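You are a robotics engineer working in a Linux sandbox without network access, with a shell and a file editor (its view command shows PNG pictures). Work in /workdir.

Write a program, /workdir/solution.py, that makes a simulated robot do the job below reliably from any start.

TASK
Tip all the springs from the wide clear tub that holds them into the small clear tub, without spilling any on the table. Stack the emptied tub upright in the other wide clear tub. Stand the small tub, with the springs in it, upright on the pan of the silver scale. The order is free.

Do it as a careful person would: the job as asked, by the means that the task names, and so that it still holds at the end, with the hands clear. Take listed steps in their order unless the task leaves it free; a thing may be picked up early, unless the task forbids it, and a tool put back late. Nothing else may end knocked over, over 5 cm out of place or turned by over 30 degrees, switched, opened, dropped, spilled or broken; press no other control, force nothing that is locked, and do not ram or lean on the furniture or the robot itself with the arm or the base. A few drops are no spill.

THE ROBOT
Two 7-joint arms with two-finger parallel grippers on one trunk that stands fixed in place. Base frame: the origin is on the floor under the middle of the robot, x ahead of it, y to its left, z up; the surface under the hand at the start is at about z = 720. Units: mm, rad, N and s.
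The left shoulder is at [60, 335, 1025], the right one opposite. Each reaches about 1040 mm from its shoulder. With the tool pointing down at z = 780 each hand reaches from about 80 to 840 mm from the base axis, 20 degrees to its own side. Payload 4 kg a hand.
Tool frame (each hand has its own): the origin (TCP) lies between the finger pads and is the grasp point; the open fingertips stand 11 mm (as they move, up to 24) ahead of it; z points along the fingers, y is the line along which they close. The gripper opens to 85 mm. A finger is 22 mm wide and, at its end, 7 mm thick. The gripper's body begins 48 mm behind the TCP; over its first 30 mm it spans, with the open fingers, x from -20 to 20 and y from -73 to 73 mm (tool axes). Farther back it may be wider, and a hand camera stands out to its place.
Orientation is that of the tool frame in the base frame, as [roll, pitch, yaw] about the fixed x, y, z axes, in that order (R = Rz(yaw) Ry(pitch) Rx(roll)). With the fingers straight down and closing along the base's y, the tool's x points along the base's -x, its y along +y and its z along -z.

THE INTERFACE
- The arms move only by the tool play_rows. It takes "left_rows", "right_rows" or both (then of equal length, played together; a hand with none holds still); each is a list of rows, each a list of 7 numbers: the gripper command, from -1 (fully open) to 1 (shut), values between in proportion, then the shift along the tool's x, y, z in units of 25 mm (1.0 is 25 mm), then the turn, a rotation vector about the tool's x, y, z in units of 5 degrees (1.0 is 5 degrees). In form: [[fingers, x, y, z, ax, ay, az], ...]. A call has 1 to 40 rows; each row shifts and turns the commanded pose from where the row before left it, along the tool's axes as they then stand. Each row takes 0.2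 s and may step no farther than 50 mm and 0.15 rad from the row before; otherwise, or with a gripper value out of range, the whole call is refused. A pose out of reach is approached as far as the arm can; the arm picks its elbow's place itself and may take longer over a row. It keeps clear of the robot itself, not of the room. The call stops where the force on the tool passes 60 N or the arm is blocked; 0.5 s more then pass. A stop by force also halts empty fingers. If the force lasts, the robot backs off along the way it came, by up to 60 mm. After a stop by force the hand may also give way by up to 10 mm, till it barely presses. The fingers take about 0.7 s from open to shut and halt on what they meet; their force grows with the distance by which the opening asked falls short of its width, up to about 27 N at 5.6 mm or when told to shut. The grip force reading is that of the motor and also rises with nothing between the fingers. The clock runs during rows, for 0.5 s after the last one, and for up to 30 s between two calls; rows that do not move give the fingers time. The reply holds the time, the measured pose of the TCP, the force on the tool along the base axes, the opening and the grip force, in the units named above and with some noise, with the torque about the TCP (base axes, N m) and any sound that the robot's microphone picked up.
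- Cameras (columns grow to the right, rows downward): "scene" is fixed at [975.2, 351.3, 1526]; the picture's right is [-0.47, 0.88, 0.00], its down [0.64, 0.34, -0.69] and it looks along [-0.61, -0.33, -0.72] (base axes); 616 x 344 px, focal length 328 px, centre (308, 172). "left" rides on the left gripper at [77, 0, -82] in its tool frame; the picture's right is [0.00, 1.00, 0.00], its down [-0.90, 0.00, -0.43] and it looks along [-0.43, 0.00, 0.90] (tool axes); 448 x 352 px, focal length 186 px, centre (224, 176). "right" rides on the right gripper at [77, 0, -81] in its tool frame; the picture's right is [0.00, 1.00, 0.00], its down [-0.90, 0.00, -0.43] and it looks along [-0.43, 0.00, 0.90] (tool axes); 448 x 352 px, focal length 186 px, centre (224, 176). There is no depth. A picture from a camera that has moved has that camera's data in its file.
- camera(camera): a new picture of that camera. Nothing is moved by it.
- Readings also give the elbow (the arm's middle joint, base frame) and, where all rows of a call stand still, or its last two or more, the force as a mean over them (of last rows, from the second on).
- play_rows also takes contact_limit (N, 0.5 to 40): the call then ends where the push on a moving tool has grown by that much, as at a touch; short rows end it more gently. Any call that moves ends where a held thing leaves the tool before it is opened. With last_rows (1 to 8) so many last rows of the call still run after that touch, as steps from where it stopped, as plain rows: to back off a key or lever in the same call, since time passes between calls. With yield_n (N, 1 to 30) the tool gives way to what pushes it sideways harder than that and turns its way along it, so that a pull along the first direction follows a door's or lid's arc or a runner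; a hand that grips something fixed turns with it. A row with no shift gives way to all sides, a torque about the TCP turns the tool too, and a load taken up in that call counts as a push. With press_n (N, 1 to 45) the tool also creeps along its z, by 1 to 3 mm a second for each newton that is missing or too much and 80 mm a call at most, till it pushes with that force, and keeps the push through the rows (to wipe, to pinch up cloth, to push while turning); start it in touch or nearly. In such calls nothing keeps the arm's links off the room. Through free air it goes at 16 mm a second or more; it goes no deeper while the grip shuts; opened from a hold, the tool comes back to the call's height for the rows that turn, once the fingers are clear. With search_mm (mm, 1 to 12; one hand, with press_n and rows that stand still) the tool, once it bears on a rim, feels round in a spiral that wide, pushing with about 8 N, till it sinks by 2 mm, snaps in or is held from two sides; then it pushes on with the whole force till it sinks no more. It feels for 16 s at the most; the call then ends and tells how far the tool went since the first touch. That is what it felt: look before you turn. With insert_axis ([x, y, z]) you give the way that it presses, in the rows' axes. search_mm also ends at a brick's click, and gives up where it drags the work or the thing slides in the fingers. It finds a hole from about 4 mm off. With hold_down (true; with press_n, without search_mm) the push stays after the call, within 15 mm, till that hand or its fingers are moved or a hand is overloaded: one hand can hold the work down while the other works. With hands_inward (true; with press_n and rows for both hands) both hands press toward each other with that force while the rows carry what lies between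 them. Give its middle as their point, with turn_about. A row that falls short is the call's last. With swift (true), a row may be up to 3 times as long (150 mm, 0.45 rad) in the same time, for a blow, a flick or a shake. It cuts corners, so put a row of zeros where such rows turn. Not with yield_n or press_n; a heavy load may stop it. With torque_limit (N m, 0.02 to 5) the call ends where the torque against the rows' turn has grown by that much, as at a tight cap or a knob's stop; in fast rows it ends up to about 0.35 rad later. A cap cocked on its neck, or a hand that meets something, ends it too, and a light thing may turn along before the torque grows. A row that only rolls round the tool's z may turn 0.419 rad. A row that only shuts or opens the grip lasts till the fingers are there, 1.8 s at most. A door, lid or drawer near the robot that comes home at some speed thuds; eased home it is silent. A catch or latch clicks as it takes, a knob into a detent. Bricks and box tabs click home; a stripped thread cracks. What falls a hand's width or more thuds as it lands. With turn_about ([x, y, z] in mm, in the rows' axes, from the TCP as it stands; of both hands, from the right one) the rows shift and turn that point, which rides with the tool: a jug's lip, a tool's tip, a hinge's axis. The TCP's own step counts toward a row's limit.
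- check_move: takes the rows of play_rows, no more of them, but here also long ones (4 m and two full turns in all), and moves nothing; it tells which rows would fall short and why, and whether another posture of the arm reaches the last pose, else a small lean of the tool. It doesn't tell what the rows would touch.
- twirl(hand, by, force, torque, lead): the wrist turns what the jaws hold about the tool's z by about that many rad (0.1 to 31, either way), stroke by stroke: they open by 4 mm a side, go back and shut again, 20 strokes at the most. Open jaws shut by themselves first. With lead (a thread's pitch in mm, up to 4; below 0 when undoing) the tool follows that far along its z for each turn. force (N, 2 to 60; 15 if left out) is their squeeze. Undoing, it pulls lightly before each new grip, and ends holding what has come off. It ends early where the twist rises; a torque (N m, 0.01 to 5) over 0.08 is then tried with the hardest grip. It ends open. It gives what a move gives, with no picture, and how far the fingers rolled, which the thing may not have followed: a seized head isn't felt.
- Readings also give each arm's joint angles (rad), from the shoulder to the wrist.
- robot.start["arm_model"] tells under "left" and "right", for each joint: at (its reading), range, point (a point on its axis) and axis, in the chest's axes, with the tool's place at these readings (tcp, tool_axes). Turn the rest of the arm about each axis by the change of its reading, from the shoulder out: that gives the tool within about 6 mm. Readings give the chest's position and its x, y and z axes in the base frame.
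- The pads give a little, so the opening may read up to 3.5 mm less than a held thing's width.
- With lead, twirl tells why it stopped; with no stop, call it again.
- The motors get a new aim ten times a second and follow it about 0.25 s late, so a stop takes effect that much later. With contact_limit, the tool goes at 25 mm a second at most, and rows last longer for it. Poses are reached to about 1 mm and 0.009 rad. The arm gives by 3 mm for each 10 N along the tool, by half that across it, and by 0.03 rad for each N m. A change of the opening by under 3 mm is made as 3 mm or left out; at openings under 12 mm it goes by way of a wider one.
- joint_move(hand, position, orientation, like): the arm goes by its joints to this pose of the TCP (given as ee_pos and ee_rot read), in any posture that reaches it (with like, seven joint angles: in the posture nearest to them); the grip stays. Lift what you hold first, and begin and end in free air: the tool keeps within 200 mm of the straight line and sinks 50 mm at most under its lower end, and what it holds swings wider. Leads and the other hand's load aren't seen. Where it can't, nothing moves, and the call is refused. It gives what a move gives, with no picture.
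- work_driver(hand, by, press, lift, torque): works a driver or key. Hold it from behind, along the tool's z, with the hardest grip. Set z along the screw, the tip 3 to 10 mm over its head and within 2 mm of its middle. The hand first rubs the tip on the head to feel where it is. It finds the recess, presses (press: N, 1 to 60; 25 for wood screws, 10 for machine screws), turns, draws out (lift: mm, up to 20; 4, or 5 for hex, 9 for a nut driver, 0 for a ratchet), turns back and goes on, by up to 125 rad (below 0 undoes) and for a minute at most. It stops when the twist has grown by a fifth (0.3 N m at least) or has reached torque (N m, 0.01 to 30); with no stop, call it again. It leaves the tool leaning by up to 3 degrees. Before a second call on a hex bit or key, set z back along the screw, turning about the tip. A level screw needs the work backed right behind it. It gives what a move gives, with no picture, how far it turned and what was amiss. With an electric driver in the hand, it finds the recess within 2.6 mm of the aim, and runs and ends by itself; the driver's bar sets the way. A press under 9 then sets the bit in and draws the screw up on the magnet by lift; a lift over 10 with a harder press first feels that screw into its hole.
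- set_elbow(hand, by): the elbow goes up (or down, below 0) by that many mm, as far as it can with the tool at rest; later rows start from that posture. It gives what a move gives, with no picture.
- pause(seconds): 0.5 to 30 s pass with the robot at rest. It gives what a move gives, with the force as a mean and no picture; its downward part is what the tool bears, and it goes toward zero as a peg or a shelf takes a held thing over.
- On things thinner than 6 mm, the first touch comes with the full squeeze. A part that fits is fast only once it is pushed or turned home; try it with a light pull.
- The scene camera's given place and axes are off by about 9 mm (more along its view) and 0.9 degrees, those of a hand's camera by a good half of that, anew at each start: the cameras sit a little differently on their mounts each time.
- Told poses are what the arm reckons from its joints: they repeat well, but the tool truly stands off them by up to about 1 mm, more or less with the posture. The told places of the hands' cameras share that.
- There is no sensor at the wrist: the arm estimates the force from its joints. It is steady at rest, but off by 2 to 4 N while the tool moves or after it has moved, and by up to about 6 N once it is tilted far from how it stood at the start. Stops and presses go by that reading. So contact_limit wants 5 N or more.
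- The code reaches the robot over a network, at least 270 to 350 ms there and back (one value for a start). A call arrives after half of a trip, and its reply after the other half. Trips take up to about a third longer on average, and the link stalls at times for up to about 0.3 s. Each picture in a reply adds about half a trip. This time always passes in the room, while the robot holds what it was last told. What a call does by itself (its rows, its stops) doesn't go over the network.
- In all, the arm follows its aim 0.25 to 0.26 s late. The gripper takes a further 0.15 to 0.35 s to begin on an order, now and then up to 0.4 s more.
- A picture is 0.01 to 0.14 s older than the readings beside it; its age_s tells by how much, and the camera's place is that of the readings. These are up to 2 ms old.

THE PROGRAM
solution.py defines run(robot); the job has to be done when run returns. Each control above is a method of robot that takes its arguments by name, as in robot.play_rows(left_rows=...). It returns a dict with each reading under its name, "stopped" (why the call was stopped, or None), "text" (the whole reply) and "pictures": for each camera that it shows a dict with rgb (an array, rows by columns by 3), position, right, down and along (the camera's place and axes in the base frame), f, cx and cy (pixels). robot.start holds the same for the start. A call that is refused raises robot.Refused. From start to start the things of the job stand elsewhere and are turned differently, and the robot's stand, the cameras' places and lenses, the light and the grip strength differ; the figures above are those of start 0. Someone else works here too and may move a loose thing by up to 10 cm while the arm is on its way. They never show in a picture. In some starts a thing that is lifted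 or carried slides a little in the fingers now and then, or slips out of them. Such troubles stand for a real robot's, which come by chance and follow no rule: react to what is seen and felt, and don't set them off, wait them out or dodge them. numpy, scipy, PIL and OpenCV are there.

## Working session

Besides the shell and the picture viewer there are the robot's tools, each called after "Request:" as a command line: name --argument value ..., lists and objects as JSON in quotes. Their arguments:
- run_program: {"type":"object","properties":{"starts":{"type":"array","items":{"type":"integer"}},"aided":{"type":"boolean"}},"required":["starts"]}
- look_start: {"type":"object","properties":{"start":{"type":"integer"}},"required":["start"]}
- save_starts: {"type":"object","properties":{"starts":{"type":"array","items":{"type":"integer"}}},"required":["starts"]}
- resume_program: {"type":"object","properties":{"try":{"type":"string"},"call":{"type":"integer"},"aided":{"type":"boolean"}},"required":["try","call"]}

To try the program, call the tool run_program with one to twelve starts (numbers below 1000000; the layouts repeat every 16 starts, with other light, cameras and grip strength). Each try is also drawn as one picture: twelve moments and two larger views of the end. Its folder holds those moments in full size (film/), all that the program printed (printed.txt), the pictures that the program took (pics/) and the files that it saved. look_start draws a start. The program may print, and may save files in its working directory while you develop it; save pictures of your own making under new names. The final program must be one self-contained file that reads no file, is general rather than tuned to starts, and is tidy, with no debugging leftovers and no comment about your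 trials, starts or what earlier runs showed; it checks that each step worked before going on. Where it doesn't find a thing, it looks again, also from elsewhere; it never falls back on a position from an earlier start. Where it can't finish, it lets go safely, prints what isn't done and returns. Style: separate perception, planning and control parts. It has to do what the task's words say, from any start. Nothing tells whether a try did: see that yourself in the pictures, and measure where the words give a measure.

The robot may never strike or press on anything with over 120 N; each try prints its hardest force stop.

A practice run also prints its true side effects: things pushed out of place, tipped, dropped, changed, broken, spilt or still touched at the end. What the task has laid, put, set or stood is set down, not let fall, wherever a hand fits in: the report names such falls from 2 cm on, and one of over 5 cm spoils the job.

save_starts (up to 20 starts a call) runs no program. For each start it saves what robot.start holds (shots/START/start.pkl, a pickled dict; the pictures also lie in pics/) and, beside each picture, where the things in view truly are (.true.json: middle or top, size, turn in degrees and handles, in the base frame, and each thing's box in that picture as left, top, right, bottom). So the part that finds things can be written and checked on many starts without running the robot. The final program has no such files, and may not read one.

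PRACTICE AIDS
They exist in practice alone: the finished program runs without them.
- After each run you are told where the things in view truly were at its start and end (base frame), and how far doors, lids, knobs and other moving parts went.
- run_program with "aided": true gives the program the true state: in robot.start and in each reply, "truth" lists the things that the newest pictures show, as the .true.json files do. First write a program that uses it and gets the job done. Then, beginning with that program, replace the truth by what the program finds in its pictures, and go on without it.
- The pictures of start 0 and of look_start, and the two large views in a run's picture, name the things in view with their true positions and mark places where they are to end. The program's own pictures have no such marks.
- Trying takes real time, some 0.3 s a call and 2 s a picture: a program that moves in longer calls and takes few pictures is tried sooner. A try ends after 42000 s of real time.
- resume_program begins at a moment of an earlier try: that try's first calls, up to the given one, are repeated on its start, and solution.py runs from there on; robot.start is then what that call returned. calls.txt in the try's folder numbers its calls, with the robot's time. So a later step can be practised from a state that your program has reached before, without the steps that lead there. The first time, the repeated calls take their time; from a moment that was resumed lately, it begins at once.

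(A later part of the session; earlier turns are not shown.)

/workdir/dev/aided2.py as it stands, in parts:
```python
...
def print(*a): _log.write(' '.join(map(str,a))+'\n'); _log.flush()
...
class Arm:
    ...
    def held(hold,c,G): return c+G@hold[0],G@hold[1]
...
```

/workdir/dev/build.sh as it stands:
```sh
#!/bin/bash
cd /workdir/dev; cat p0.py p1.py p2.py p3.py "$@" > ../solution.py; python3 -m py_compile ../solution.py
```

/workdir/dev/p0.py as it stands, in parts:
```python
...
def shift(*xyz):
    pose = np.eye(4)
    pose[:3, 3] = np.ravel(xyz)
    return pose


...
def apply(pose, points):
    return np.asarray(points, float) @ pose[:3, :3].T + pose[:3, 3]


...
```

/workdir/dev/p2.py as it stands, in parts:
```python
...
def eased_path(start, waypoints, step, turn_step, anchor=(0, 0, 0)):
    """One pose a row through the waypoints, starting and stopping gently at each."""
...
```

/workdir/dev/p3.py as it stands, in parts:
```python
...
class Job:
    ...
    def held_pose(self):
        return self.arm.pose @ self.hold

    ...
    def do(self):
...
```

View /workdir/runs/015_start101/film.png

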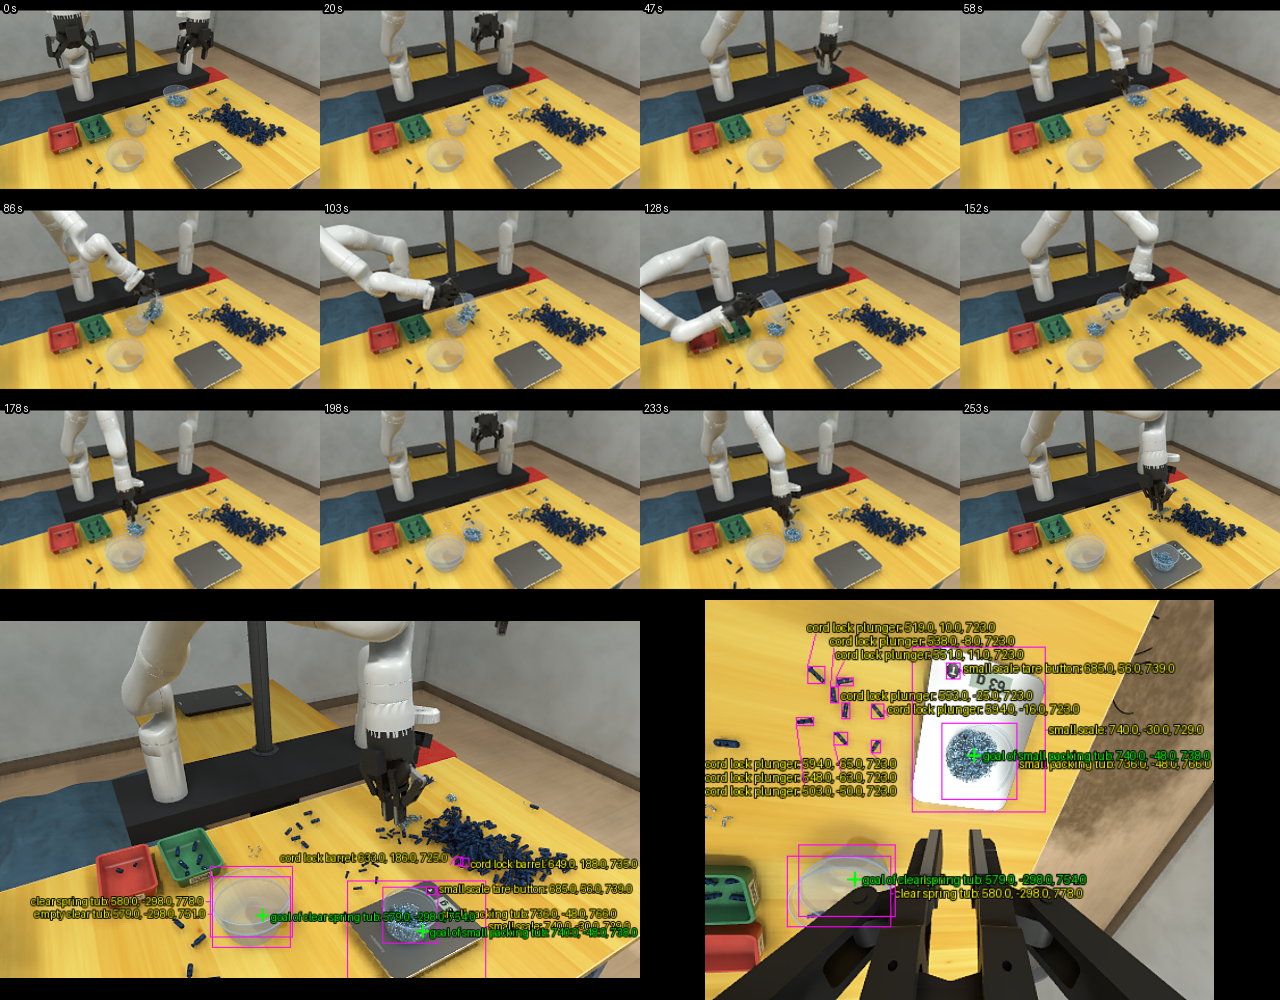

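```bash
cd /workdir && ls runs/015_start101 runs/015_start101/film | head -60; cat dev/show.py; cat dev/left.py; cat dev/common.py
```

```text
runs/015_start101:
calls.txt
film
film.png
log.txt
pics
printed.txt
shots.pkl
solution.py

runs/015_start101/film:
00_0s.png
01_20s.png
02_47s.png
03_58s.png
04_86s.png
05_103s.png
06_128s.png
07_152s.png
08_178s.png
09_198s.png
10_233s.png
11_253s.png
import sys,cv2,numpy as np,pickle,re
# usage: show.py cols scale regex run...
cols,sc,rx=int(sys.argv[1]),float(sys.argv[2]),sys.argv[3]
ims=[]
for run in sys.argv[4:]:
  for i,r in enumerate(pickle.load(open(f'runs/{run}/shots.pkl','rb'))):
    if re.search(rx,f"{i}:{r['label']}"):
        im=list(r['pictures'].values())[0]['rgb'][...,::-1]
        im=cv2.resize(im,(int(448*sc),int(352*sc)),interpolation=cv2.INTER_CUBIC if sc>=1 else cv2.INTER_AREA)
        cv2.putText(im,f"{run} {i}:{r['label']}",(2,12),0,0.4,(0,0,255),1); ims.append(im)
while len(ims)%cols: ims.append(ims[0]*0)
cv2.imwrite('/tmp/m.png',np.vstack([np.hstack(ims[i:i+cols]) for i in range(0,len(ims),cols)]))
from common import *
ims=[]
for run in sys.argv[1:]:
    for r in [r for r in load(run) if r['label']=='stack'][-1:]:
        v=view(r,r['mount']); c=v.project(apply(r['poses']['spring tub'],[0,0,-62])).astype(int)
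        im=cv2.getRectSubPix(v.rgb[...,::-1].astype(np.uint8),(130,120),(float(c[0]),float(c[1]))); im=cv2.resize(im,None,fx=1.6,fy=1.6,interpolation=cv2.INTER_CUBIC)
        cv2.putText(im,run[-8:],(2,12),0,.4,(0,0,255)); ims.append(im)
sheet(ims,6)
import pickle,glob,os,sys
for f in ['p0','p1','p2','p3']:
    if os.path.exists(f'/workdir/dev/{f}.py'): exec(open(f'/workdir/dev/{f}.py').read())
np.set_printoptions(precision=2,suppress=True,linewidth=170)
NAMES={'clear spring tub':SPRING_TUB,'small packing tub':SMALL_TUB,'empty clear tub':EMPTY_TUB}
def load(run): return pickle.load(open(f'{run}/shots.pkl','rb'))
def tr(r): return {t['name']:t for t in r.get('truth',[])}
def tool(r): 
    T=shift(r['right_ee_pos']); T[:3,:3]=Rotation.from_euler('xyz',r['right_ee_rot']).as_matrix(); return T
def opening(r):
    if 'right_opening' in r: return r['right_opening']
    l=r['label']
    return 85 if 'survey' in l else 30 if l.startswith(('hover','near','at ','again')) else 20 if l.endswith(('open','done')) else 5
def view(r,m=None): return View(r['pictures']['right'],m,opening(r))
_d=pickle.load(open('/workdir/shots/0/start.pkl','rb')); CAM=inverse(tool(_d))@view(_d).told
def nominal(tub,r,depth,lean):
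    u=np.array([1.,0,0]); z=-np.cos(lean)*UP-np.sin(lean)*u; y=-(np.cos(lean)*u-np.sin(lean)*UP)
    T=shift(r*u+z*(depth-24)); T[:3,:3]=np.column_stack([np.cross(y,z),y,z]); return inverse(T)
def err(pose,tub,t):
    return apply(pose,[0,0,-tub.height+t['size'][2]/2])-t['centre'],tilt_of(pose)/DEG-t['tilt']
def draw(v,items,sc=.6,label=''):
    im=v.rgb[...,::-1].astype(np.uint8).copy()
    cv2.drawContours(im,cv2.findContours(np.uint8(v.springs),0,1)[0],-1,(0,255,0),1)
    im=cv2.resize(im,None,fx=sc,fy=sc,interpolation=cv2.INTER_AREA if sc<1 else cv2.INTER_CUBIC)
    for tub,P in items:
        for p in v.project(apply(P,circle(tub.radius,36))): cv2.circle(im,tuple(int(a) for a in np.clip((p+.5)*sc,-9,9999)),1,(0,0,255),-1)
    cv2.putText(im,label,(2,12),0,0.4,(0,0,255),1)
    return im
def sheet(ims,cols):
    ims=list(ims)
    while len(ims)%cols: ims.append(ims[0]*0)
    cv2.imwrite('/tmp/m.png',np.vstack([np.hstack(ims[i:i+cols]) for i in range(0,len(ims),cols)]))
```

```bash
cd /workdir && python3 dev/show.py 3 1.1 '^(0|29|30|35|36|40):' 015_start101
```

```text
(no output)
```

View /tmp/m.png

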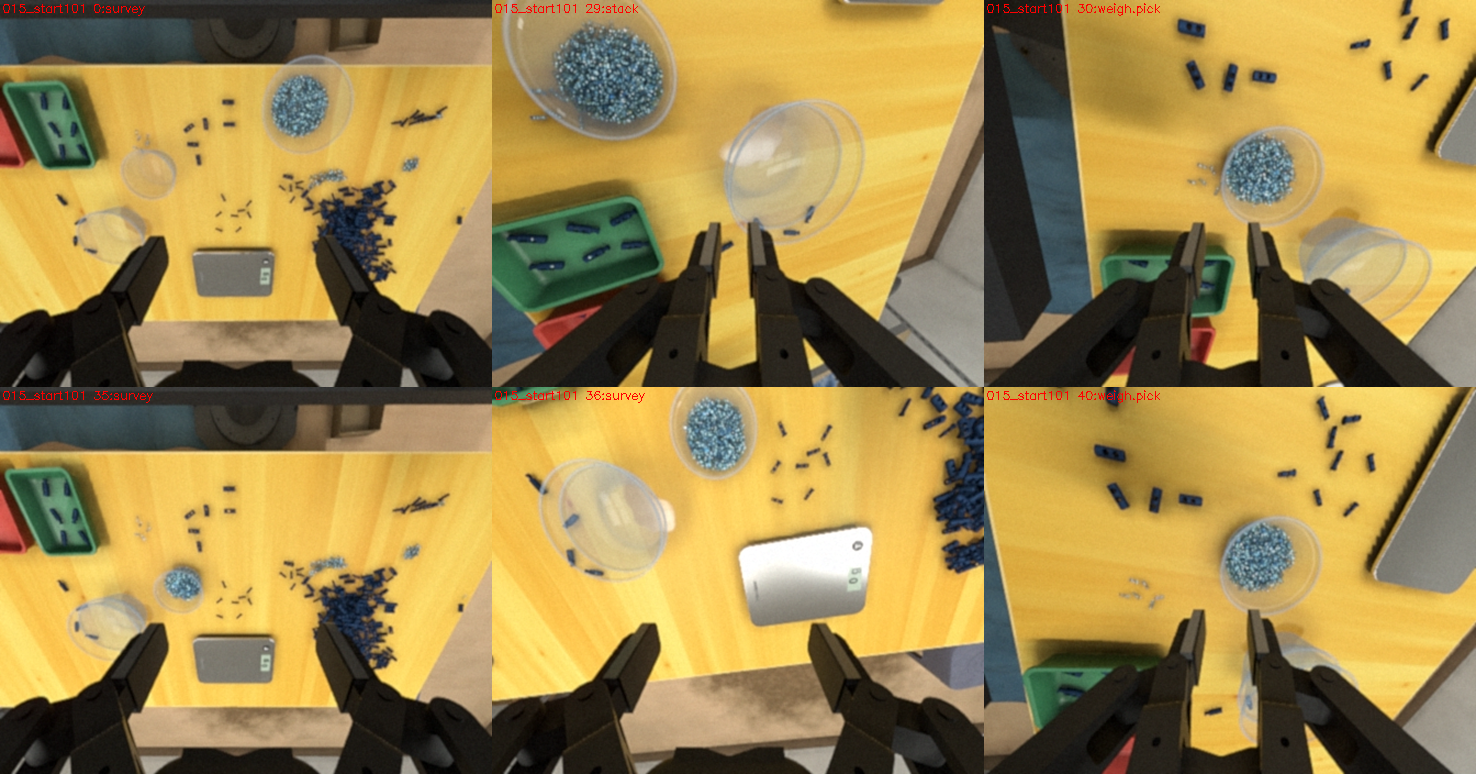

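```bash
cd /workdir/dev && cat > e5.py <<'EOF'


def experiment(job):
    import sys, os
    rng = np.random.default_rng(int.from_bytes(os.urandom(4), 'little'))
    todo = {k: rng.uniform(0.2, 1.0) for k in ('pour', 'lower_into_other_tub', 'weigh')}
    play = job.arm.play
    def dropping(path, **o):
        f, names = sys._getframe(1), []
        while f: names.append(f.f_code.co_name); f = f.f_back
        stage = next((n for n in names if n in todo), None)
        if stage and 'carry' in names and 'set_down' not in names:
            share = todo.pop(stage)
            play(path[:max(1, int(share * len(path)))])
            print('DROP', stage, round(share, 2), np.round(apply(job.held_pose(), [0, 0, -job.held.height])))
            job.arm.grip = 0.55; play([job.arm.pose] * 3)
            play(eased_path(job.arm.pose, [job.arm.pose @ shift(0, 0, -35)], 12, .1))
            job.arm.grip = 1.0; play([job.arm.pose] * 3)
            return 'dropped'
        return play(path, **o)
    job.arm.play = dropping
    job.do()
EOF
./build.sh rec.py e5.py
```

```text
(no output)
```

Request:
run_program --starts '[112,113,114,115,116,117,118,119]' --aided true

```text
start 112: the program ran to its end; ended at 401 s after 174 calls; force stops 0; side effects: none; picture: runs/016_start112/film.png
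truly, at the start (base frame, mm): clear spring tub middle [258.0, 248.0, 751.0], turned 78.0 degrees; small packing tub middle [380.0, -88.0, 748.0], turned 180.0 degrees; empty clear tub middle [580.0, -167.0, 751.0], turned -41.0 degrees; small scale pan top [690.0, 52.0, 738.0], turned 180.0 degrees; finished cord lock middle [515.0, -300.0, 725.0], turned 25.0 degrees; finished cord lock middle [460.0, -325.0, 725.0], turned -70.0 degrees; finished cord lock middle [572.0, -335.0, 725.0], turned 70.0 degrees; finished cord lock middle [610.0, -305.0, 725.0], turned -20.0 degrees; finished cord lock middle [338.0, -235.0, 729.0], turned 108.0 degrees; finished cord lock middle [338.0, -275.0, 729.0], turned 77.0 degrees; cord lock barrel middle [401.0, 197.0, 725.0], turned 165.0 degrees; cord lock plunger middle [429.0, 186.0, 723.0], turned -40.0 degrees; cord lock plunger middle [429.0, 206.0, 723.0], turned 98.0 degrees; cord lock button middle [305.0, -241.0, 729.0], slid to -0.0 (shut 0.0, open 5.0); cord lock button middle [306.0, -272.0, 729.0], slid to -0.0 (shut 0.0, open 5.0); cord lock barrel middle [444.0, 239.0, 725.0], turned -124.0 degrees
truly, at the end (base frame, mm): clear spring tub middle [570.0, -159.0, 794.0], turned -116.0 degrees; small packing tub middle [380.0, -88.0, 748.0], turned 180.0 degrees; empty clear tub middle [580.0, -167.0, 751.0], turned -37.0 degrees; small scale pan top [690.0, 52.0, 738.0], turned 180.0 degrees; finished cord lock middle [610.0, -305.0, 725.0], turned -20.0 degrees; finished cord lock middle [515.0, -300.0, 725.0], turned 25.0 degrees; finished cord lock middle [572.0, -335.0, 725.0], turned 70.0 degrees; finished cord lock middle [460.0, -325.0, 725.0], turned -70.0 degrees; cord lock plunger middle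 [544.0, 35.0, 723.0], turned 155.0 degrees; finished cord lock middle [338.0, -235.0, 729.0], turned 108.0 degrees; small scale middle [690.0, 70.0, 729.0], turned 180.0 degrees; finished cord lock middle [338.0, -275.0, 729.0], turned 77.0 degrees; cord lock barrel middle [363.0, 2.0, 725.0], turned -85.0 degrees; cord lock button middle [305.0, -241.0, 729.0], slid to -0.0 (shut 0.0, open 5.0); cord lock button middle [306.0, -272.0, 729.0], slid to -0.0 (shut 0.0, open 5.0); finished cord lock middle [295.0, -235.0, 729.0], turned 62.0 degrees
truly, parts that move: cord lock button slides from 0 (shut) to 5 (open) mm: -0 at the start, -0 to -0 on the way, -0 at the end; small scale tare button slides from 0 (shut) to 2 (open) mm: -0 at the start, -0 to -0 on the way, -0 at the end
DROP pour 0.85 [352.  69. 761.]
Setback: dropped
DROP lower_into_other_tub 0.8 [ 527. -126.  803.]
Setback: dropped
Setback: the spring tub is not seen where it was set down
Setback: the spring tub is not seen where it was set down
Setback: the spring tub is not seen where it was set down
Setback: the spring tub is not seen where it was set down
Not done: the emptied tub is not stacked in the other wide tub; the small tub is not on the scale's pan

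start 113: the program ran to its end; ended at 410 s after 178 calls; force stops 0; side effects: spare barrel was pushed out of place; picture: runs/016_start113/film.png
truly, at the start (base frame, mm): clear spring tub middle [320.0, 210.0, 751.0], turned -179.0 degrees; small packing tub middle [430.0, -88.0, 748.0], turned 180.0 degrees; empty clear tub middle [636.0, -139.0, 751.0], turned -172.0 degrees; small scale pan top [740.0, 52.0, 738.0], turned 180.0 degrees; finished cord lock middle [388.0, -235.0, 729.0], turned 108.0 degrees; finished cord lock middle [388.0, -275.0, 729.0], turned 77.0 degrees; green parts tray middle [345.0, -255.0, 737.0], turned -178.0 degrees; finished cord lock middle [345.0, -235.0, 729.0], turned 62.0 degrees; finished cord lock middle [345.0, -275.0, 729.0], turned 107.0 degrees; finished cord lock middle [301.0, -235.0, 729.0], turned -113.0 degrees; finished cord lock middle [301.0, -275.0, 729.0], turned -107.0 degrees; cord lock barrel middle [451.0, 197.0, 725.0], turned 165.0 degrees; finished cord lock middle [510.0, -325.0, 725.0], turned -70.0 degrees; red parts tray middle [340.0, -390.0, 737.0], turned 177.0 degrees; cord lock barrel middle [494.0, 239.0, 725.0], turned -124.0 degrees; cord lock barrel middle [513.0, 254.0, 725.0], turned -46.0 degrees
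truly, at the end (base frame, mm): clear spring tub middle [625.0, -130.0, 795.0], turned 13.0 degrees; small packing tub middle [430.0, -88.0, 748.0], turned 180.0 degrees; empty clear tub middle [635.0, -138.0, 751.0], turned -171.0 degrees; small scale pan top [740.0, 52.0, 738.0], turned 180.0 degrees; finished cord lock middle [660.0, -305.0, 725.0], turned -20.0 degrees; finished cord lock middle [565.0, -300.0, 725.0], turned 25.0 degrees; cord lock plunger middle [594.0, 35.0, 723.0], turned 155.0 degrees; finished cord lock middle [622.0, -335.0, 725.0], turned 70.0 degrees; cord lock plunger middle [548.0, 37.0, 723.0], turned -136.0 degrees; finished cord lock middle [510.0, -325.0, 725.0], turned -70.0 degrees; small scale middle [740.0, 70.0, 729.0], turned 180.0 degrees; cord lock plunger middle [594.0, 84.0, 723.0], turned -133.0 degrees; cord lock barrel middle [413.0, 2.0, 725.0], turned -85.0 degrees; finished cord lock middle [388.0, -235.0, 729.0], turned 108.0 degrees; finished cord lock middle [388.0, -275.0, 729.0], turned 77.0 degrees; small scale tare button middle [685.0, 156.0, 739.0], slid to -0.0 (shut 0.0, open 2.0)
truly, parts that move: small scale tare button slides from 0 (shut) to 2 (open) mm: -0 at the start, -0 to -0 on the way, -0 at the end; cord lock button slides from 0 (shut) to 5 (open) mm: -0 at the start, -0 to -0 on the way, -0 at the end
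DROP pour 0.67 [389. 105. 762.]
Setback: dropped
DROP lower_into_other_tub 0.78 [ 586. -107.  803.]
Setback: dropped
Setback: the spring tub is not seen where it was set down
Setback: the arm fell short
Setback: the spring tub is not seen where it was set down
Setback: the spring tub is not seen where it was set down
Not done: the emptied tub is not stacked in the other wide tub; the small tub is not on the scale's pan

start 114: the program ran to its end; ended at 306 s after 146 calls; force stops 0; side effects: none; picture: runs/016_start114/film.png
truly, at the start (base frame, mm): clear spring tub middle [343.0, 214.0, 751.0], turned 180.0 degrees; small packing tub middle [430.0, -88.0, 748.0], turned 180.0 degrees; empty clear tub middle [627.0, -170.0, 751.0], turned -95.0 degrees; small scale pan top [740.0, 52.0, 738.0], turned 180.0 degrees; finished cord lock middle [510.0, -325.0, 725.0], turned -70.0 degrees; finished cord lock middle [388.0, -235.0, 729.0], turned 108.0 degrees; finished cord lock middle [388.0, -275.0, 729.0], turned 77.0 degrees; finished cord lock middle [565.0, -300.0, 725.0], turned 25.0 degrees; green parts tray middle [345.0, -255.0, 737.0], turned -178.0 degrees; finished cord lock middle [345.0, -235.0, 729.0], turned 62.0 degrees; finished cord lock middle [345.0, -275.0, 729.0], turned 107.0 degrees; finished cord lock middle [622.0, -335.0, 725.0], turned 70.0 degrees; finished cord lock middle [301.0, -235.0, 729.0], turned -113.0 degrees; finished cord lock middle [301.0, -275.0, 729.0], turned -107.0 degrees; cord lock button middle [291.0, -272.0, 729.0], slid to -0.0 (shut 0.0, open 5.0); cord lock button middle [291.0, -231.0, 729.0], slid to -0.0 (shut 0.0, open 5.0)
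truly, at the end (base frame, mm): clear spring tub middle [623.0, -170.0, 775.0], turned 86.0 degrees; small packing tub middle [729.0, 51.0, 766.0], turned 176.0 degrees; empty clear tub middle [622.0, -171.0, 751.0], turned -95.0 degrees; small scale pan top [740.0, 52.0, 738.0], turned 180.0 degrees; cord lock barrel middle [340.0, 70.0, 725.0], turned 180.0 degrees; cord lock barrel middle [300.0, 70.0, 725.0], turned 180.0 degrees; cord lock barrel middle [339.0, 24.0, 725.0], turned 93.0 degrees; cord lock barrel middle [380.0, -6.0, 725.0], turned -5.0 degrees; cord lock barrel middle [413.0, 2.0, 725.0], turned -85.0 degrees; cord lock barrel middle [347.0, -11.0, 725.0], turned -145.0 degrees; cord lock barrel middle [451.0, 197.0, 725.0], turned 165.0 degrees; cord lock plunger middle [479.0, 186.0, 723.0], turned -40.0 degrees; cord lock plunger middle [519.0, 110.0, 723.0], turned -127.0 degrees; cord lock plunger middle [479.0, 205.0, 723.0], turned 98.0 degrees; cord lock plunger middle [466.0, 224.0, 723.0], turned 16.0 degrees; cord lock plunger middle [538.0, 92.0, 723.0], turned 8.0 degrees
truly, parts that move: cord lock button slides from 0 (shut) to 5 (open) mm: -0 at the start, -0 to -0 on the way, -0 at the end; small scale tare button slides from 0 (shut) to 2 (open) mm: -0 at the start, -0 to -0 on the way, -0 at the end
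DROP pour 0.45 [375. 151. 762.]
Setback: dropped
DROP lower_into_other_tub 0.95 [ 626. -169.  803.]
Setback: dropped
DROP weigh 0.99 [732.  49. 762.]
Setback: dropped
Done.

start 115: the program ran to its end; ended at 362 s after 169 calls; force stops 0; side effects: spare barrel was pushed out of place; picture: runs/016_start115/film.png
truly, at the start (base frame, mm): clear spring tub middle [323.0, 194.0, 751.0], turned -69.0 degrees; small packing tub middle [430.0, -88.0, 748.0], turned 180.0 degrees; empty clear tub middle [612.0, -180.0, 751.0], turned -102.0 degrees; small scale pan top [740.0, 52.0, 738.0], turned 180.0 degrees; cord lock barrel middle [451.0, 197.0, 725.0], turned 165.0 degrees; finished cord lock middle [388.0, -235.0, 729.0], turned 108.0 degrees; finished cord lock middle [345.0, -235.0, 729.0], turned 62.0 degrees; finished cord lock middle [388.0, -275.0, 729.0], turned 77.0 degrees; green parts tray middle [345.0, -255.0, 737.0], turned -178.0 degrees; cord lock barrel middle [494.0, 239.0, 725.0], turned -124.0 degrees; finished cord lock middle [345.0, -275.0, 729.0], turned 107.0 degrees; cord lock barrel middle [340.0, 70.0, 725.0], turned 180.0 degrees; finished cord lock middle [301.0, -235.0, 729.0], turned -113.0 degrees; cord lock barrel middle [513.0, 254.0, 725.0], turned -46.0 degrees; finished cord lock middle [301.0, -275.0, 729.0], turned -107.0 degrees; cord lock barrel middle [413.0, 2.0, 725.0], turned -85.0 degrees
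truly, at the end (base frame, mm): clear spring tub middle [513.0, -38.0, 776.0], turned 157.0 degrees; small packing tub middle [430.0, -88.0, 748.0], turned -180.0 degrees; empty clear tub middle [612.0, -180.0, 751.0], turned -102.0 degrees; small scale pan top [740.0, 52.0, 738.0], turned 180.0 degrees; cord lock barrel middle [413.0, 2.0, 725.0], turned -85.0 degrees; cord lock barrel middle [380.0, -6.0, 725.0], turned -5.0 degrees; cord lock barrel middle [347.0, -11.0, 725.0], turned -145.0 degrees; cord lock barrel middle [340.0, 21.0, 725.0], turned 102.0 degrees; cord lock plunger middle [553.0, 75.0, 723.0], turned -8.0 degrees; cord lock plunger middle [538.0, 92.0, 723.0], turned 8.0 degrees; cord lock plunger middle [594.0, 35.0, 723.0], turned 155.0 degrees; cord lock barrel middle [316.0, 26.0, 725.0], turned -69.0 degrees; cord lock plunger middle [519.0, 110.0, 723.0], turned -127.0 degrees; cord lock plunger middle [551.0, 111.0, 723.0], turned -67.0 degrees; cord lock plunger middle [594.0, 84.0, 723.0], turned -133.0 degrees; cord lock barrel middle [300.0, 70.0, 725.0], turned 180.0 degrees
truly, parts that move: small scale tare button slides from 0 (shut) to 2 (open) mm: -0 at the start, -0 to -0 on the way, -0 at the end; cord lock button slides from 0 (shut) to 5 (open) mm: -0 at the start, -0 to -0 on the way, -0 at the end
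DROP pour 0.55 [373. 122. 762.]
Setback: dropped
DROP lower_into_other_tub 0.49 [494. -70. 802.]
Setback: dropped
Setback: the spring tub is no longer where it was
Setback: the spring tub is no longer where it was
Setback: the spring tub is no longer where it was
Setback: the spring tub is no longer where it was
Not done: the emptied tub is not stacked in the other wide tub; the small tub is not on the scale's pan

start 116: the program ran to its end; ended at 388 s after 179 calls; force stops 0; side effects: none; picture: runs/016_start116/film.png
truly, at the start (base frame, mm): clear spring tub middle [316.0, 236.0, 751.0], turned 68.0 degrees; small packing tub middle [430.0, -88.0, 748.0], turned 180.0 degrees; empty clear tub middle [664.0, -131.0, 751.0], turned -2.0 degrees; small scale pan top [740.0, 52.0, 738.0], turned 180.0 degrees; cord lock barrel middle [451.0, 197.0, 725.0], turned 165.0 degrees; cord lock barrel middle [340.0, 70.0, 725.0], turned 180.0 degrees; finished cord lock middle [388.0, -235.0, 729.0], turned 108.0 degrees; cord lock barrel middle [413.0, 2.0, 725.0], turned -85.0 degrees; cord lock barrel middle [494.0, 239.0, 725.0], turned -124.0 degrees; cord lock barrel middle [380.0, -6.0, 725.0], turned -5.0 degrees; finished cord lock middle [345.0, -235.0, 729.0], turned 62.0 degrees; cord lock barrel middle [339.0, 24.0, 725.0], turned 93.0 degrees; finished cord lock middle [388.0, -275.0, 729.0], turned 77.0 degrees; green parts tray middle [345.0, -255.0, 737.0], turned -178.0 degrees; cord lock barrel middle [300.0, 70.0, 725.0], turned 180.0 degrees; cord lock barrel middle [513.0, 254.0, 725.0], turned -46.0 degrees
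truly, at the end (base frame, mm): clear spring tub middle [607.0, -103.0, 813.0], turned -22.0 degrees; small packing tub middle [430.0, -88.0, 748.0], turned 180.0 degrees; empty clear tub middle [664.0, -131.0, 751.0], turned -2.0 degrees; small scale pan top [740.0, 52.0, 738.0], turned 180.0 degrees; finished cord lock middle [565.0, -300.0, 725.0], turned 25.0 degrees; finished cord lock middle [388.0, -235.0, 729.0], turned 108.0 degrees; finished cord lock middle [510.0, -325.0, 725.0], turned -70.0 degrees; finished cord lock middle [660.0, -305.0, 725.0], turned -20.0 degrees; finished cord lock middle [388.0, -275.0, 729.0], turned 77.0 degrees; finished cord lock middle [622.0, -335.0, 725.0], turned 70.0 degrees; cord lock barrel middle [413.0, 2.0, 725.0], turned -85.0 degrees; cord lock button middle [355.0, -241.0, 729.0], slid to -0.0 (shut 0.0, open 5.0); finished cord lock middle [345.0, -235.0, 729.0], turned 62.0 degrees; cord lock barrel middle [380.0, -6.0, 725.0], turned -5.0 degrees; green parts tray middle [345.0, -255.0, 737.0], turned -178.0 degrees; finished cord lock middle [345.0, -275.0, 729.0], turned 107.0 degrees
truly, parts that move: small scale tare button slides from 0 (shut) to 2 (open) mm: -0 at the start, -0 to -0 on the way, -0 at the end; cord lock button slides from 0 (shut) to 5 (open) mm: -0 at the start, -0 to -0 on the way, -0 at the end
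DROP pour 0.26 [333. 209. 763.]
Setback: dropped
DROP lower_into_other_tub 0.8 [ 608. -102.  803.]
Setback: dropped
Setback: the spring tub is no longer where it was
Setback: the spring tub is no longer where it was
Setback: the spring tub is no longer where it was
Setback: the spring tub is no longer where it was
Not done: the emptied tub is not stacked in the other wide tub; the small tub is not on the scale's pan

start 117: the program ran to its end; ended at 396 s after 174 calls; force stops 0; side effects: none; picture: runs/016_start117/film.png
truly, at the start (base frame, mm): clear spring tub middle [310.0, 106.0, 751.0], turned -73.0 degrees; small packing tub middle [430.0, -187.0, 748.0], turned -180.0 degrees; empty clear tub middle [578.0, -298.0, 751.0], turned 175.0 degrees; small scale pan top [740.0, -48.0, 738.0], turned 180.0 degrees; finished cord lock middle [388.0, -335.0, 729.0], turned 108.0 degrees; finished cord lock middle [388.0, -375.0, 729.0], turned 77.0 degrees; green parts tray middle [345.0, -355.0, 737.0], turned -178.0 degrees; finished cord lock middle [345.0, -335.0, 729.0], turned 62.0 degrees; finished cord lock middle [345.0, -375.0, 729.0], turned 107.0 degrees; finished cord lock middle [302.0, -335.0, 729.0], turned -113.0 degrees; cord lock barrel middle [494.0, 139.0, 725.0], turned -123.0 degrees; cord lock barrel middle [451.0, 97.0, 725.0], turned 165.0 degrees; cord lock barrel middle [533.0, 153.0, 725.0], turned 14.0 degrees; cord lock barrel middle [513.0, 154.0, 725.0], turned -46.0 degrees; finished cord lock middle [510.0, -425.0, 725.0], turned -70.0 degrees; finished cord lock middle [302.0, -375.0, 729.0], turned -107.0 degrees
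truly, at the end (base frame, mm): clear spring tub middle [493.0, -126.0, 778.0], turned 148.0 degrees; small packing tub middle [430.0, -188.0, 748.0], turned 180.0 degrees; empty clear tub middle [510.0, -301.0, 751.0], turned 175.0 degrees; small scale pan top [740.0, -48.0, 738.0], turned 180.0 degrees; finished cord lock middle [565.0, -400.0, 725.0], turned 25.0 degrees; finished cord lock middle [388.0, -335.0, 729.0], turned 108.0 degrees; finished cord lock middle [510.0, -425.0, 725.0], turned -70.0 degrees; finished cord lock middle [388.0, -375.0, 729.0], turned 77.0 degrees; cord lock button middle [355.0, -341.0, 729.0], slid to -0.0 (shut 0.0, open 5.0); cord lock button middle [356.0, -372.0, 729.0], slid to -0.0 (shut 0.0, open 5.0); finished cord lock middle [345.0, -335.0, 729.0], turned 62.0 degrees; green parts tray middle [345.0, -355.0, 737.0], turned -178.0 degrees; finished cord lock middle [622.0, -435.0, 725.0], turned 70.0 degrees; finished cord lock middle [345.0, -375.0, 729.0], turned 107.0 degrees; finished cord lock middle [660.0, -405.0, 725.0], turned -20.0 degrees; finished cord lock middle [302.0, -335.0, 729.0], turned -113.0 degrees
truly, parts that move: small scale tare button slides from 0 (shut) to 2 (open) mm: -0 at the start, -0 to -0 on the way, -0 at the end; cord lock button slides from 0 (shut) to 5 (open) mm: -0 at the start, -0 to -0 on the way, -0 at the end
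DROP pour 0.28 [336.  78. 761.]
Setback: dropped
DROP lower_into_other_tub 0.37 [ 476. -153.  801.]
Setback: dropped
Setback: the spring tub is not seen where it was set down
Setback: the spring tub is not seen where it was set down
Setback: the spring tub is not seen where it was set down
Setback: the spring tub is not seen where it was set down
Not done: the emptied tub is not stacked in the other wide tub; the small tub is not on the scale's pan

start 118: the program ran to its end; ended at 336 s after 167 calls; force stops 0; side effects: none; picture: runs/016_start118/film.png
truly, at the start (base frame, mm): clear spring tub middle [361.0, 208.0, 751.0], turned 122.0 degrees; small packing tub middle [480.0, -138.0, 748.0], turned 180.0 degrees; empty clear tub middle [736.0, -204.0, 751.0], turned 162.0 degrees; small scale pan top [790.0, 2.0, 738.0], turned 180.0 degrees; finished cord lock middle [438.0, -285.0, 729.0], turned 108.0 degrees; finished cord lock middle [438.0, -325.0, 729.0], turned 77.0 degrees; green parts tray middle [395.0, -305.0, 737.0], turned -178.0 degrees; finished cord lock middle [395.0, -285.0, 729.0], turned 62.0 degrees; finished cord lock middle [395.0, -325.0, 729.0], turned 107.0 degrees; finished cord lock middle [351.0, -285.0, 729.0], turned -113.0 degrees; finished cord lock middle [351.0, -325.0, 729.0], turned -107.0 degrees; finished cord lock middle [560.0, -375.0, 725.0], turned -70.0 degrees; red parts tray middle [390.0, -440.0, 737.0], turned 177.0 degrees; finished cord lock middle [615.0, -350.0, 725.0], turned 25.0 degrees; half-moulded barrel middle [352.0, -452.0, 729.0], turned -50.0 degrees; cord lock barrel middle [501.0, 147.0, 725.0], turned 165.0 degrees
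truly, at the end (base frame, mm): clear spring tub middle [734.0, -205.0, 776.0], turned 49.0 degrees; small packing tub middle [792.0, 1.0, 766.0], turned 177.0 degrees; empty clear tub middle [732.0, -204.0, 751.0], turned 162.0 degrees; small scale pan top [790.0, 2.0, 738.0], turned 180.0 degrees; small scale middle [790.0, 20.0, 729.0], turned 180.0 degrees; small scale tare button middle [735.0, 106.0, 739.0], slid to -0.0 (shut 0.0, open 2.0); cord lock plunger middle [644.0, -15.0, 723.0], turned 155.0 degrees; cord lock plunger middle [644.0, 34.0, 723.0], turned -133.0 degrees; cord lock plunger middle [598.0, -13.0, 723.0], turned -136.0 degrees; cord lock plunger middle [603.0, 25.0, 723.0], turned -8.0 degrees; cord lock plunger middle [601.0, 61.0, 723.0], turned -67.0 degrees; cord lock plunger middle [588.0, 42.0, 723.0], turned 8.0 degrees; cord lock plunger middle [553.0, 0.0, 723.0], turned 111.0 degrees; cord lock plunger middle [569.0, 60.0, 723.0], turned -127.0 degrees; cord lock barrel middle [699.0, 238.0, 735.0], turned 15.0 degrees; cord lock barrel middle [683.0, 236.0, 725.0], turned -163.0 degrees
truly, parts that move: small scale tare button slides from 0 (shut) to 2 (open) mm: -0 at the start, -0 to -0 on the way, -0 at the end
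DROP pour 0.28 [385. 171. 762.]
Setback: dropped
DROP lower_into_other_tub 0.97 [ 731. -203.  802.]
Setback: dropped
DROP weigh 0.88 [751. -14. 762.]
Setback: dropped
Done.

start 119: the program ran to its end; ended at 339 s after 168 calls; force stops 0; side effects: spare plunger was pushed out of place; picture: runs/016_start119/film.png
truly, at the start (base frame, mm): clear spring tub middle [299.0, 191.0, 751.0], turned 4.0 degrees; small packing tub middle [430.0, -138.0, 748.0], turned 180.0 degrees; empty clear tub middle [566.0, -133.0, 751.0], turned -2.0 degrees; small scale pan top [740.0, 2.0, 738.0], turned 180.0 degrees; cord lock barrel middle [451.0, 147.0, 725.0], turned 165.0 degrees; finished cord lock middle [388.0, -285.0, 729.0], turned 108.0 degrees; finished cord lock middle [345.0, -285.0, 729.0], turned 62.0 degrees; cord lock barrel middle [494.0, 189.0, 725.0], turned -124.0 degrees; green parts tray middle [345.0, -305.0, 737.0], turned -178.0 degrees; finished cord lock middle [388.0, -325.0, 729.0], turned 77.0 degrees; cord lock barrel middle [513.0, 204.0, 725.0], turned -46.0 degrees; finished cord lock middle [301.0, -285.0, 729.0], turned -113.0 degrees; finished cord lock middle [345.0, -325.0, 729.0], turned 107.0 degrees; cord lock barrel middle [533.0, 203.0, 725.0], turned 14.0 degrees; cord lock barrel middle [552.0, 276.0, 750.0], turned 127.0 degrees; cord lock barrel middle [545.0, 237.0, 731.0], turned 115.0 degrees
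truly, at the end (base frame, mm): clear spring tub middle [569.0, -138.0, 775.0], turned -157.0 degrees; small packing tub middle [727.0, 5.0, 766.0], turned 177.0 degrees; empty clear tub middle [569.0, -138.0, 751.0], turned 1.0 degrees; small scale pan top [740.0, 2.0, 738.0], turned 180.0 degrees; cord lock barrel middle [451.0, 147.0, 725.0], turned 165.0 degrees; cord lock plunger middle [452.0, 64.0, 724.0], turned 179.0 degrees; cord lock barrel middle [340.0, 20.0, 725.0], turned 180.0 degrees; cord lock plunger middle [479.0, 136.0, 723.0], turned -40.0 degrees; cord lock barrel middle [300.0, 20.0, 725.0], turned 180.0 degrees; cord lock plunger middle [466.0, 174.0, 723.0], turned 16.0 degrees; cord lock plunger middle [479.0, 155.0, 723.0], turned 98.0 degrees; cord lock plunger middle [480.0, 176.0, 723.0], turned -19.0 degrees; cord lock barrel middle [339.0, -26.0, 725.0], turned 93.0 degrees; cord lock barrel middle [494.0, 189.0, 725.0], turned -124.0 degrees; cord lock plunger middle [509.0, 162.0, 724.0], turned 152.0 degrees; cord lock barrel middle [413.0, -48.0, 725.0], turned -85.0 degrees
truly, parts that move: small scale tare button slides from 0 (shut) to 2 (open) mm: -0 at the start, -0 to -0 on the way, -0 at the end; cord lock button slides from 0 (shut) to 5 (open) mm: -0 at the start, -0 to -0 on the way, -0 at the end
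DROP pour 0.84 [421.  27. 763.]
Setback: dropped
DROP lower_into_other_tub 0.56 [499. -95. 803.]
Setback: dropped
DROP weigh 0.99 [732.   2. 761.]
Setback: dropped
Done.
```

```bash
cd /workdir && for s in 112 113 115 116 117; do echo == $s; grep -E "SNAP|belief" runs/016_start$s/log.txt | sed -n '68,86p' | cut -c1-200; done; python3 dev/show.py 5 0.7 '^(32|33|34|35|36):' 016_start112 016_start113 016_start115 016_start116 016_start117
```

```text
== 112
   belief oth[580, -167, 783]/0 sma[381, -90, 775]/0 held mid[381, -91, 878]/122 depth 36.1 swing [2.0, -3.3, -0.0]
89 SNAP 34 pour.check_hold clear s[383, -97, 913]/128 small p[380, -88, 748]/0 empty c[580, -167, 751]/0
   belief oth[580, -167, 783]/0 sma[381, -90, 775]/0 held mid[383, -100, 914]/129 depth 37.6 swing [2.3, -4.0, 0.2]
91 SNAP 35 pour.check_hold clear s[384, -104, 949]/134 small p[380, -88, 748]/0 empty c[580, -167, 751]/0
   belief oth[580, -167, 783]/0 sma[381, -90, 775]/0 held mid[384, -106, 950]/134 depth 36.8 swing [1.9, -3.6, 0.3]
93 SNAP 36 pour.check_hold clear s[386, -112, 983]/140 small p[380, -88, 748]/0 empty c[580, -167, 751]/0
   belief oth[580, -167, 783]/0 sma[381, -90, 775]/0 held mid[386, -114, 984]/140 depth 36.3 swing [2.0, -3.4, 0.3]
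106 SNAP 37 survey clear s[531, -129, 813]/0 small p[380, -88, 748]/0 empty c[580, -167, 751]/0
   belief oth[580, -167, 783]/0 spr[352, 73, 783]/0 sma[381, -90, 775]/0
108 SNAP 38 survey clear s[531, -129, 813]/0 small p[380, -88, 748]/0 empty c[580, -167, 751]/0
   belief oth[580, -167, 783]/0 spr[352, 73, 783]/0 sma[381, -90, 775]/0
110 SNAP 39 survey clear s[531, -129, 813]/0 small p[380, -88, 748]/0 empty c[580, -167, 751]/0
   belief oth[580, -167, 783]/0 spr[352, 73, 783]/0 sma[381, -90, 775]/0
112 SNAP 40 survey clear s[531, -129, 813]/0 small p[380, -88, 748]/0 empty c[580, -167, 751]/0
   belief oth[580, -167, 783]/0 spr[352, 73, 783]/0 sma[381, -90, 775]/0
114 SNAP 41 survey clear s[531, -129, 813]/0 small p[380, -88, 748]/0 empty c[580, -167, 751]/0
   belief oth[580, -167, 783]/0 spr[581, -178, 771]/0 sma[380, -87, 776]/0
119 SNAP 42 stack.press_level clear s[572, -160, 794]/34 small p[380, -88, 748]/0 empty c[582, -168, 751]/0
   belief oth[582, -168, 783]/0 sma[380, -87, 776]/0
== 113
   belief oth[636, -141, 783]/0 sma[431, -89, 774]/1 held mid[431, -91, 877]/122 depth 32.7 swing [-3.7, -3.0, -0.8]
89 SNAP 34 pour.check_hold clear s[433, -98, 913]/128 small p[430, -88, 748]/0 empty c[636, -139, 751]/0
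   belief oth[636, -141, 783]/0 sma[431, -89, 774]/1 held mid[432, -96, 915]/126 depth 28.6 swing [-5.0, -1.1, -1.5]
91 SNAP 35 pour.check_hold clear s[433, -108, 947]/136 small p[430, -88, 748]/0 empty c[636, -139, 751]/0
   belief oth[636, -141, 783]/0 sma[431, -89, 774]/1 held mid[433, -108, 948]/136 depth 34.1 swing [-3.9, -3.4, -0.5]
93 SNAP 36 pour.check_hold clear s[434, -113, 984]/140 small p[430, -88, 748]/0 empty c[636, -139, 751]/0
   belief oth[636, -141, 783]/0 sma[431, -89, 774]/1 held mid[433, -113, 985]/140 depth 33.6 swing [-4.1, -3.2, -0.6]
106 SNAP 37 survey clear s[582, -109, 813]/0 small p[430, -88, 748]/0 empty c[637, -139, 751]/0
   belief oth[636, -141, 783]/0 spr[385, 107, 783]/0 sma[431, -89, 774]/1
108 SNAP 38 survey clear s[582, -109, 813]/0 small p[430, -88, 748]/0 empty c[637, -139, 751]/0
   belief oth[636, -141, 783]/0 spr[385, 107, 783]/0 sma[431, -89, 774]/1
110 SNAP 39 survey clear s[582, -109, 813]/0 small p[430, -88, 748]/0 empty c[637, -139, 751]/0
   belief oth[636, -141, 783]/0 spr[385, 107, 783]/0 sma[431, -89, 774]/1
112 SNAP 40 survey clear s[582, -109, 813]/0 small p[430, -88, 748]/0 empty c[637, -139, 751]/0
   belief oth[636, -141, 783]/0 spr[385, 107, 783]/0 sma[431, -89, 774]/1
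114 SNAP 41 survey clear s[582, -109, 813]/0 small p[430, -88, 748]/0 empty c[637, -139, 751]/0
   belief oth[637, -140, 783]/0 spr[640, -151, 771]/1 sma[430, -88, 776]/0
119 SNAP 42 stack.press_level clear s[626, -131, 795]/37 small p[430, -88, 748]/0 empty c[637, -139, 751]/0
   belief oth[637, -140, 783]/0 sma[430, -88, 776]/0
== 115
   belief oth[612, -181, 782]/0 sma[432, -89, 775]/0 held mid[431, -90, 877]/122 depth 27.3 swing [-0.2, -2.0, -1.0]
89 SNAP 34 pour.check_hold clear s[432, -96, 913]/128 small p[430, -88, 748]/0 empty c[612, -180, 751]/0
   belief oth[612, -181, 782]/0 sma[432, -89, 775]/0 held mid[432, -99, 915]/129 depth 28.0 swing [-0.0, -2.2, -1.1]
91 SNAP 35 pour.check_hold clear s[434, -103, 948]/133 small p[430, -88, 748]/0 empty c[612, -180, 751]/0
   belief oth[612, -181, 782]/0 sma[432, -89, 775]/0 held mid[434, -106, 950]/134 depth 28.5 swing [-0.5, -2.2, -1.1]
93 SNAP 36 pour.check_hold clear s[434, -110, 983]/140 small p[430, -88, 748]/0 empty c[612, -180, 751]/0
   belief oth[612, -181, 782]/0 sma[432, -89, 775]/0 held mid[434, -113, 984]/140 depth 28.4 swing [-0.5, -2.2, -1.0]
105 SNAP 37 survey clear s[513, -38, 776]/41 small p[430, -88, 748]/0 empty c[612, -180, 751]/0
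   belief oth[612, -181, 782]/0 spr[369, 123, 782]/0 sma[432, -89, 775]/0
107 SNAP 38 survey clear s[513, -38, 776]/41 small p[430, -88, 748]/0 empty c[612, -180, 751]/0
   belief oth[612, -181, 782]/0 spr[369, 123, 782]/0 sma[432, -89, 775]/0
109 SNAP 39 survey clear s[513, -38, 776]/41 small p[430, -88, 748]/0 empty c[612, -180, 751]/0
   belief oth[612, -181, 782]/0 spr[369, 123, 782]/0 sma[432, -89, 775]/0
111 SNAP 40 survey clear s[513, -38, 776]/41 small p[430, -88, 748]/0 empty c[612, -180, 751]/0
   belief oth[612, -181, 782]/0 spr[369, 123, 782]/0 sma[432, -89, 775]/0
113 SNAP 41 survey clear s[513, -38, 776]/41 small p[430, -88, 748]/0 empty c[612, -180, 751]/0
   belief oth[612, -181, 782]/0 spr[523, -41, 799]/28 sma[430, -87, 776]/0
117 SNAP 42 stack.pick clear s[513, -38, 776]/41 small p[430, -88, 748]/0 empty c[612, -180, 751]/0
   belief oth[612, -181, 782]/0 spr[523, -41, 799]/28 sma[430, -87, 776]/0
== 116
   belief oth[664, -132, 782]/0 sma[432, -90, 776]/1 held mid[431, -91, 878]/122 depth 27.1 swing [-1.3, -2.9, -2.3]
89 SNAP 34 pour.check_hold clear s[434, -97, 911]/128 small p[430, -88, 748]/0 empty c[664, -131, 751]/0
   belief oth[664, -132, 782]/0 sma[432, -90, 776]/1 held mid[433, -97, 914]/127 depth 25.4 swing [-1.3, -2.1, -2.7]
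91 SNAP 35 pour.check_hold clear s[434, -107, 948]/134 small p[430, -88, 748]/0 empty c[664, -131, 751]/0
   belief oth[664, -132, 782]/0 sma[432, -90, 776]/1 held mid[432, -106, 951]/132 depth 21.9 swing [-2.2, -0.3, -3.6]
93 SNAP 36 pour.check_hold clear s[436, -115, 981]/142 small p[430, -88, 748]/0 empty c[664, -131, 751]/0
   belief oth[664, -132, 782]/0 sma[432, -90, 776]/1 held mid[436, -118, 983]/142 depth 27.9 swing [-1.9, -2.6, -2.6]
105 SNAP 37 survey clear s[607, -103, 813]/0 small p[430, -88, 748]/0 empty c[664, -131, 751]/0
   belief oth[664, -132, 782]/0 spr[330, 206, 783]/0 sma[432, -90, 776]/1
107 SNAP 38 survey clear s[607, -103, 813]/0 small p[430, -88, 748]/0 empty c[664, -131, 751]/0
   belief oth[664, -132, 782]/0 spr[330, 206, 783]/0 sma[432, -90, 776]/1
109 SNAP 39 survey clear s[607, -103, 813]/0 small p[430, -88, 748]/0 empty c[664, -131, 751]/0
   belief oth[664, -132, 782]/0 spr[330, 206, 783]/0 sma[432, -90, 776]/1
111 SNAP 40 survey clear s[607, -103, 813]/0 small p[430, -88, 748]/0 empty c[664, -131, 751]/0
   belief oth[664, -132, 782]/0 spr[330, 206, 783]/0 sma[432, -90, 776]/1
113 SNAP 41 survey clear s[607, -103, 813]/0 small p[430, -88, 748]/0 empty c[664, -131, 751]/0
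   belief oth[664, -131, 783]/0 sma[430, -88, 776]/0
115 SNAP 42 survey clear s[607, -103, 813]/0 small p[430, -88, 748]/0 empty c[664, -131, 751]/0
   belief oth[664, -131, 783]/0 sma[430, -88, 776]/0 spr[635, -145, 809]/5
== 117
   belief oth[578, -298, 783]/0 sma[431, -191, 776]/0 held mid[432, -193, 877]/122 depth 34.7 swing [0.6, -3.2, 0.7]
89 SNAP 34 pour.check_hold clear s[430, -199, 913]/128 small p[430, -187, 748]/0 empty c[578, -298, 751]/0
   belief oth[578, -298, 783]/0 sma[431, -191, 776]/0 held mid[430, -199, 914]/128 depth 33.5 swing [0.6, -2.9, 0.3]
91 SNAP 35 pour.check_hold clear s[429, -208, 948]/135 small p[430, -187, 748]/0 empty c[578, -298, 751]/0
   belief oth[578, -298, 783]/0 sma[431, -191, 776]/0 held mid[428, -204, 953]/134 depth 28.6 swing [0.3, -3.1, -1.1]
93 SNAP 36 pour.check_hold clear s[429, -220, 980]/140 small p[430, -187, 748]/0 empty c[578, -298, 751]/0
   belief oth[578, -298, 783]/0 sma[431, -191, 776]/0 held mid[428, -218, 982]/138 depth 30.3 swing [0.6, -1.3, -0.9]
106 SNAP 37 survey clear s[493, -126, 778]/49 small p[430, -188, 748]/0 empty c[578, -298, 751]/0
   belief oth[578, -298, 783]/0 spr[333, 76, 783]/0 sma[431, -191, 776]/0
108 SNAP 38 survey clear s[493, -126, 778]/49 small p[430, -188, 748]/0 empty c[578, -298, 751]/0
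   belief oth[578, -298, 783]/0 spr[333, 76, 783]/0 sma[431, -191, 776]/0
110 SNAP 39 survey clear s[493, -126, 778]/49 small p[430, -188, 748]/0 empty c[578, -298, 751]/0
   belief oth[578, -298, 783]/0 spr[333, 76, 783]/0 sma[431, -191, 776]/0
112 SNAP 40 survey clear s[493, -126, 778]/49 small p[430, -188, 748]/0 empty c[578, -298, 751]/0
   belief oth[578, -298, 783]/0 spr[333, 76, 783]/0 sma[431, -191, 776]/0
114 SNAP 41 survey clear s[493, -126, 778]/49 small p[430, -188, 748]/0 empty c[578, -298, 751]/0
   belief oth[578, -299, 783]/0 spr[579, -319, 770]/0 sma[431, -188, 776]/0
119 SNAP 42 stack.press_level clear s[493, -126, 778]/49 small p[430, -188, 748]/0 empty c[578, -298, 751]/0
   belief oth[578, -298, 783]/0 sma[431, -188, 776]/0
```

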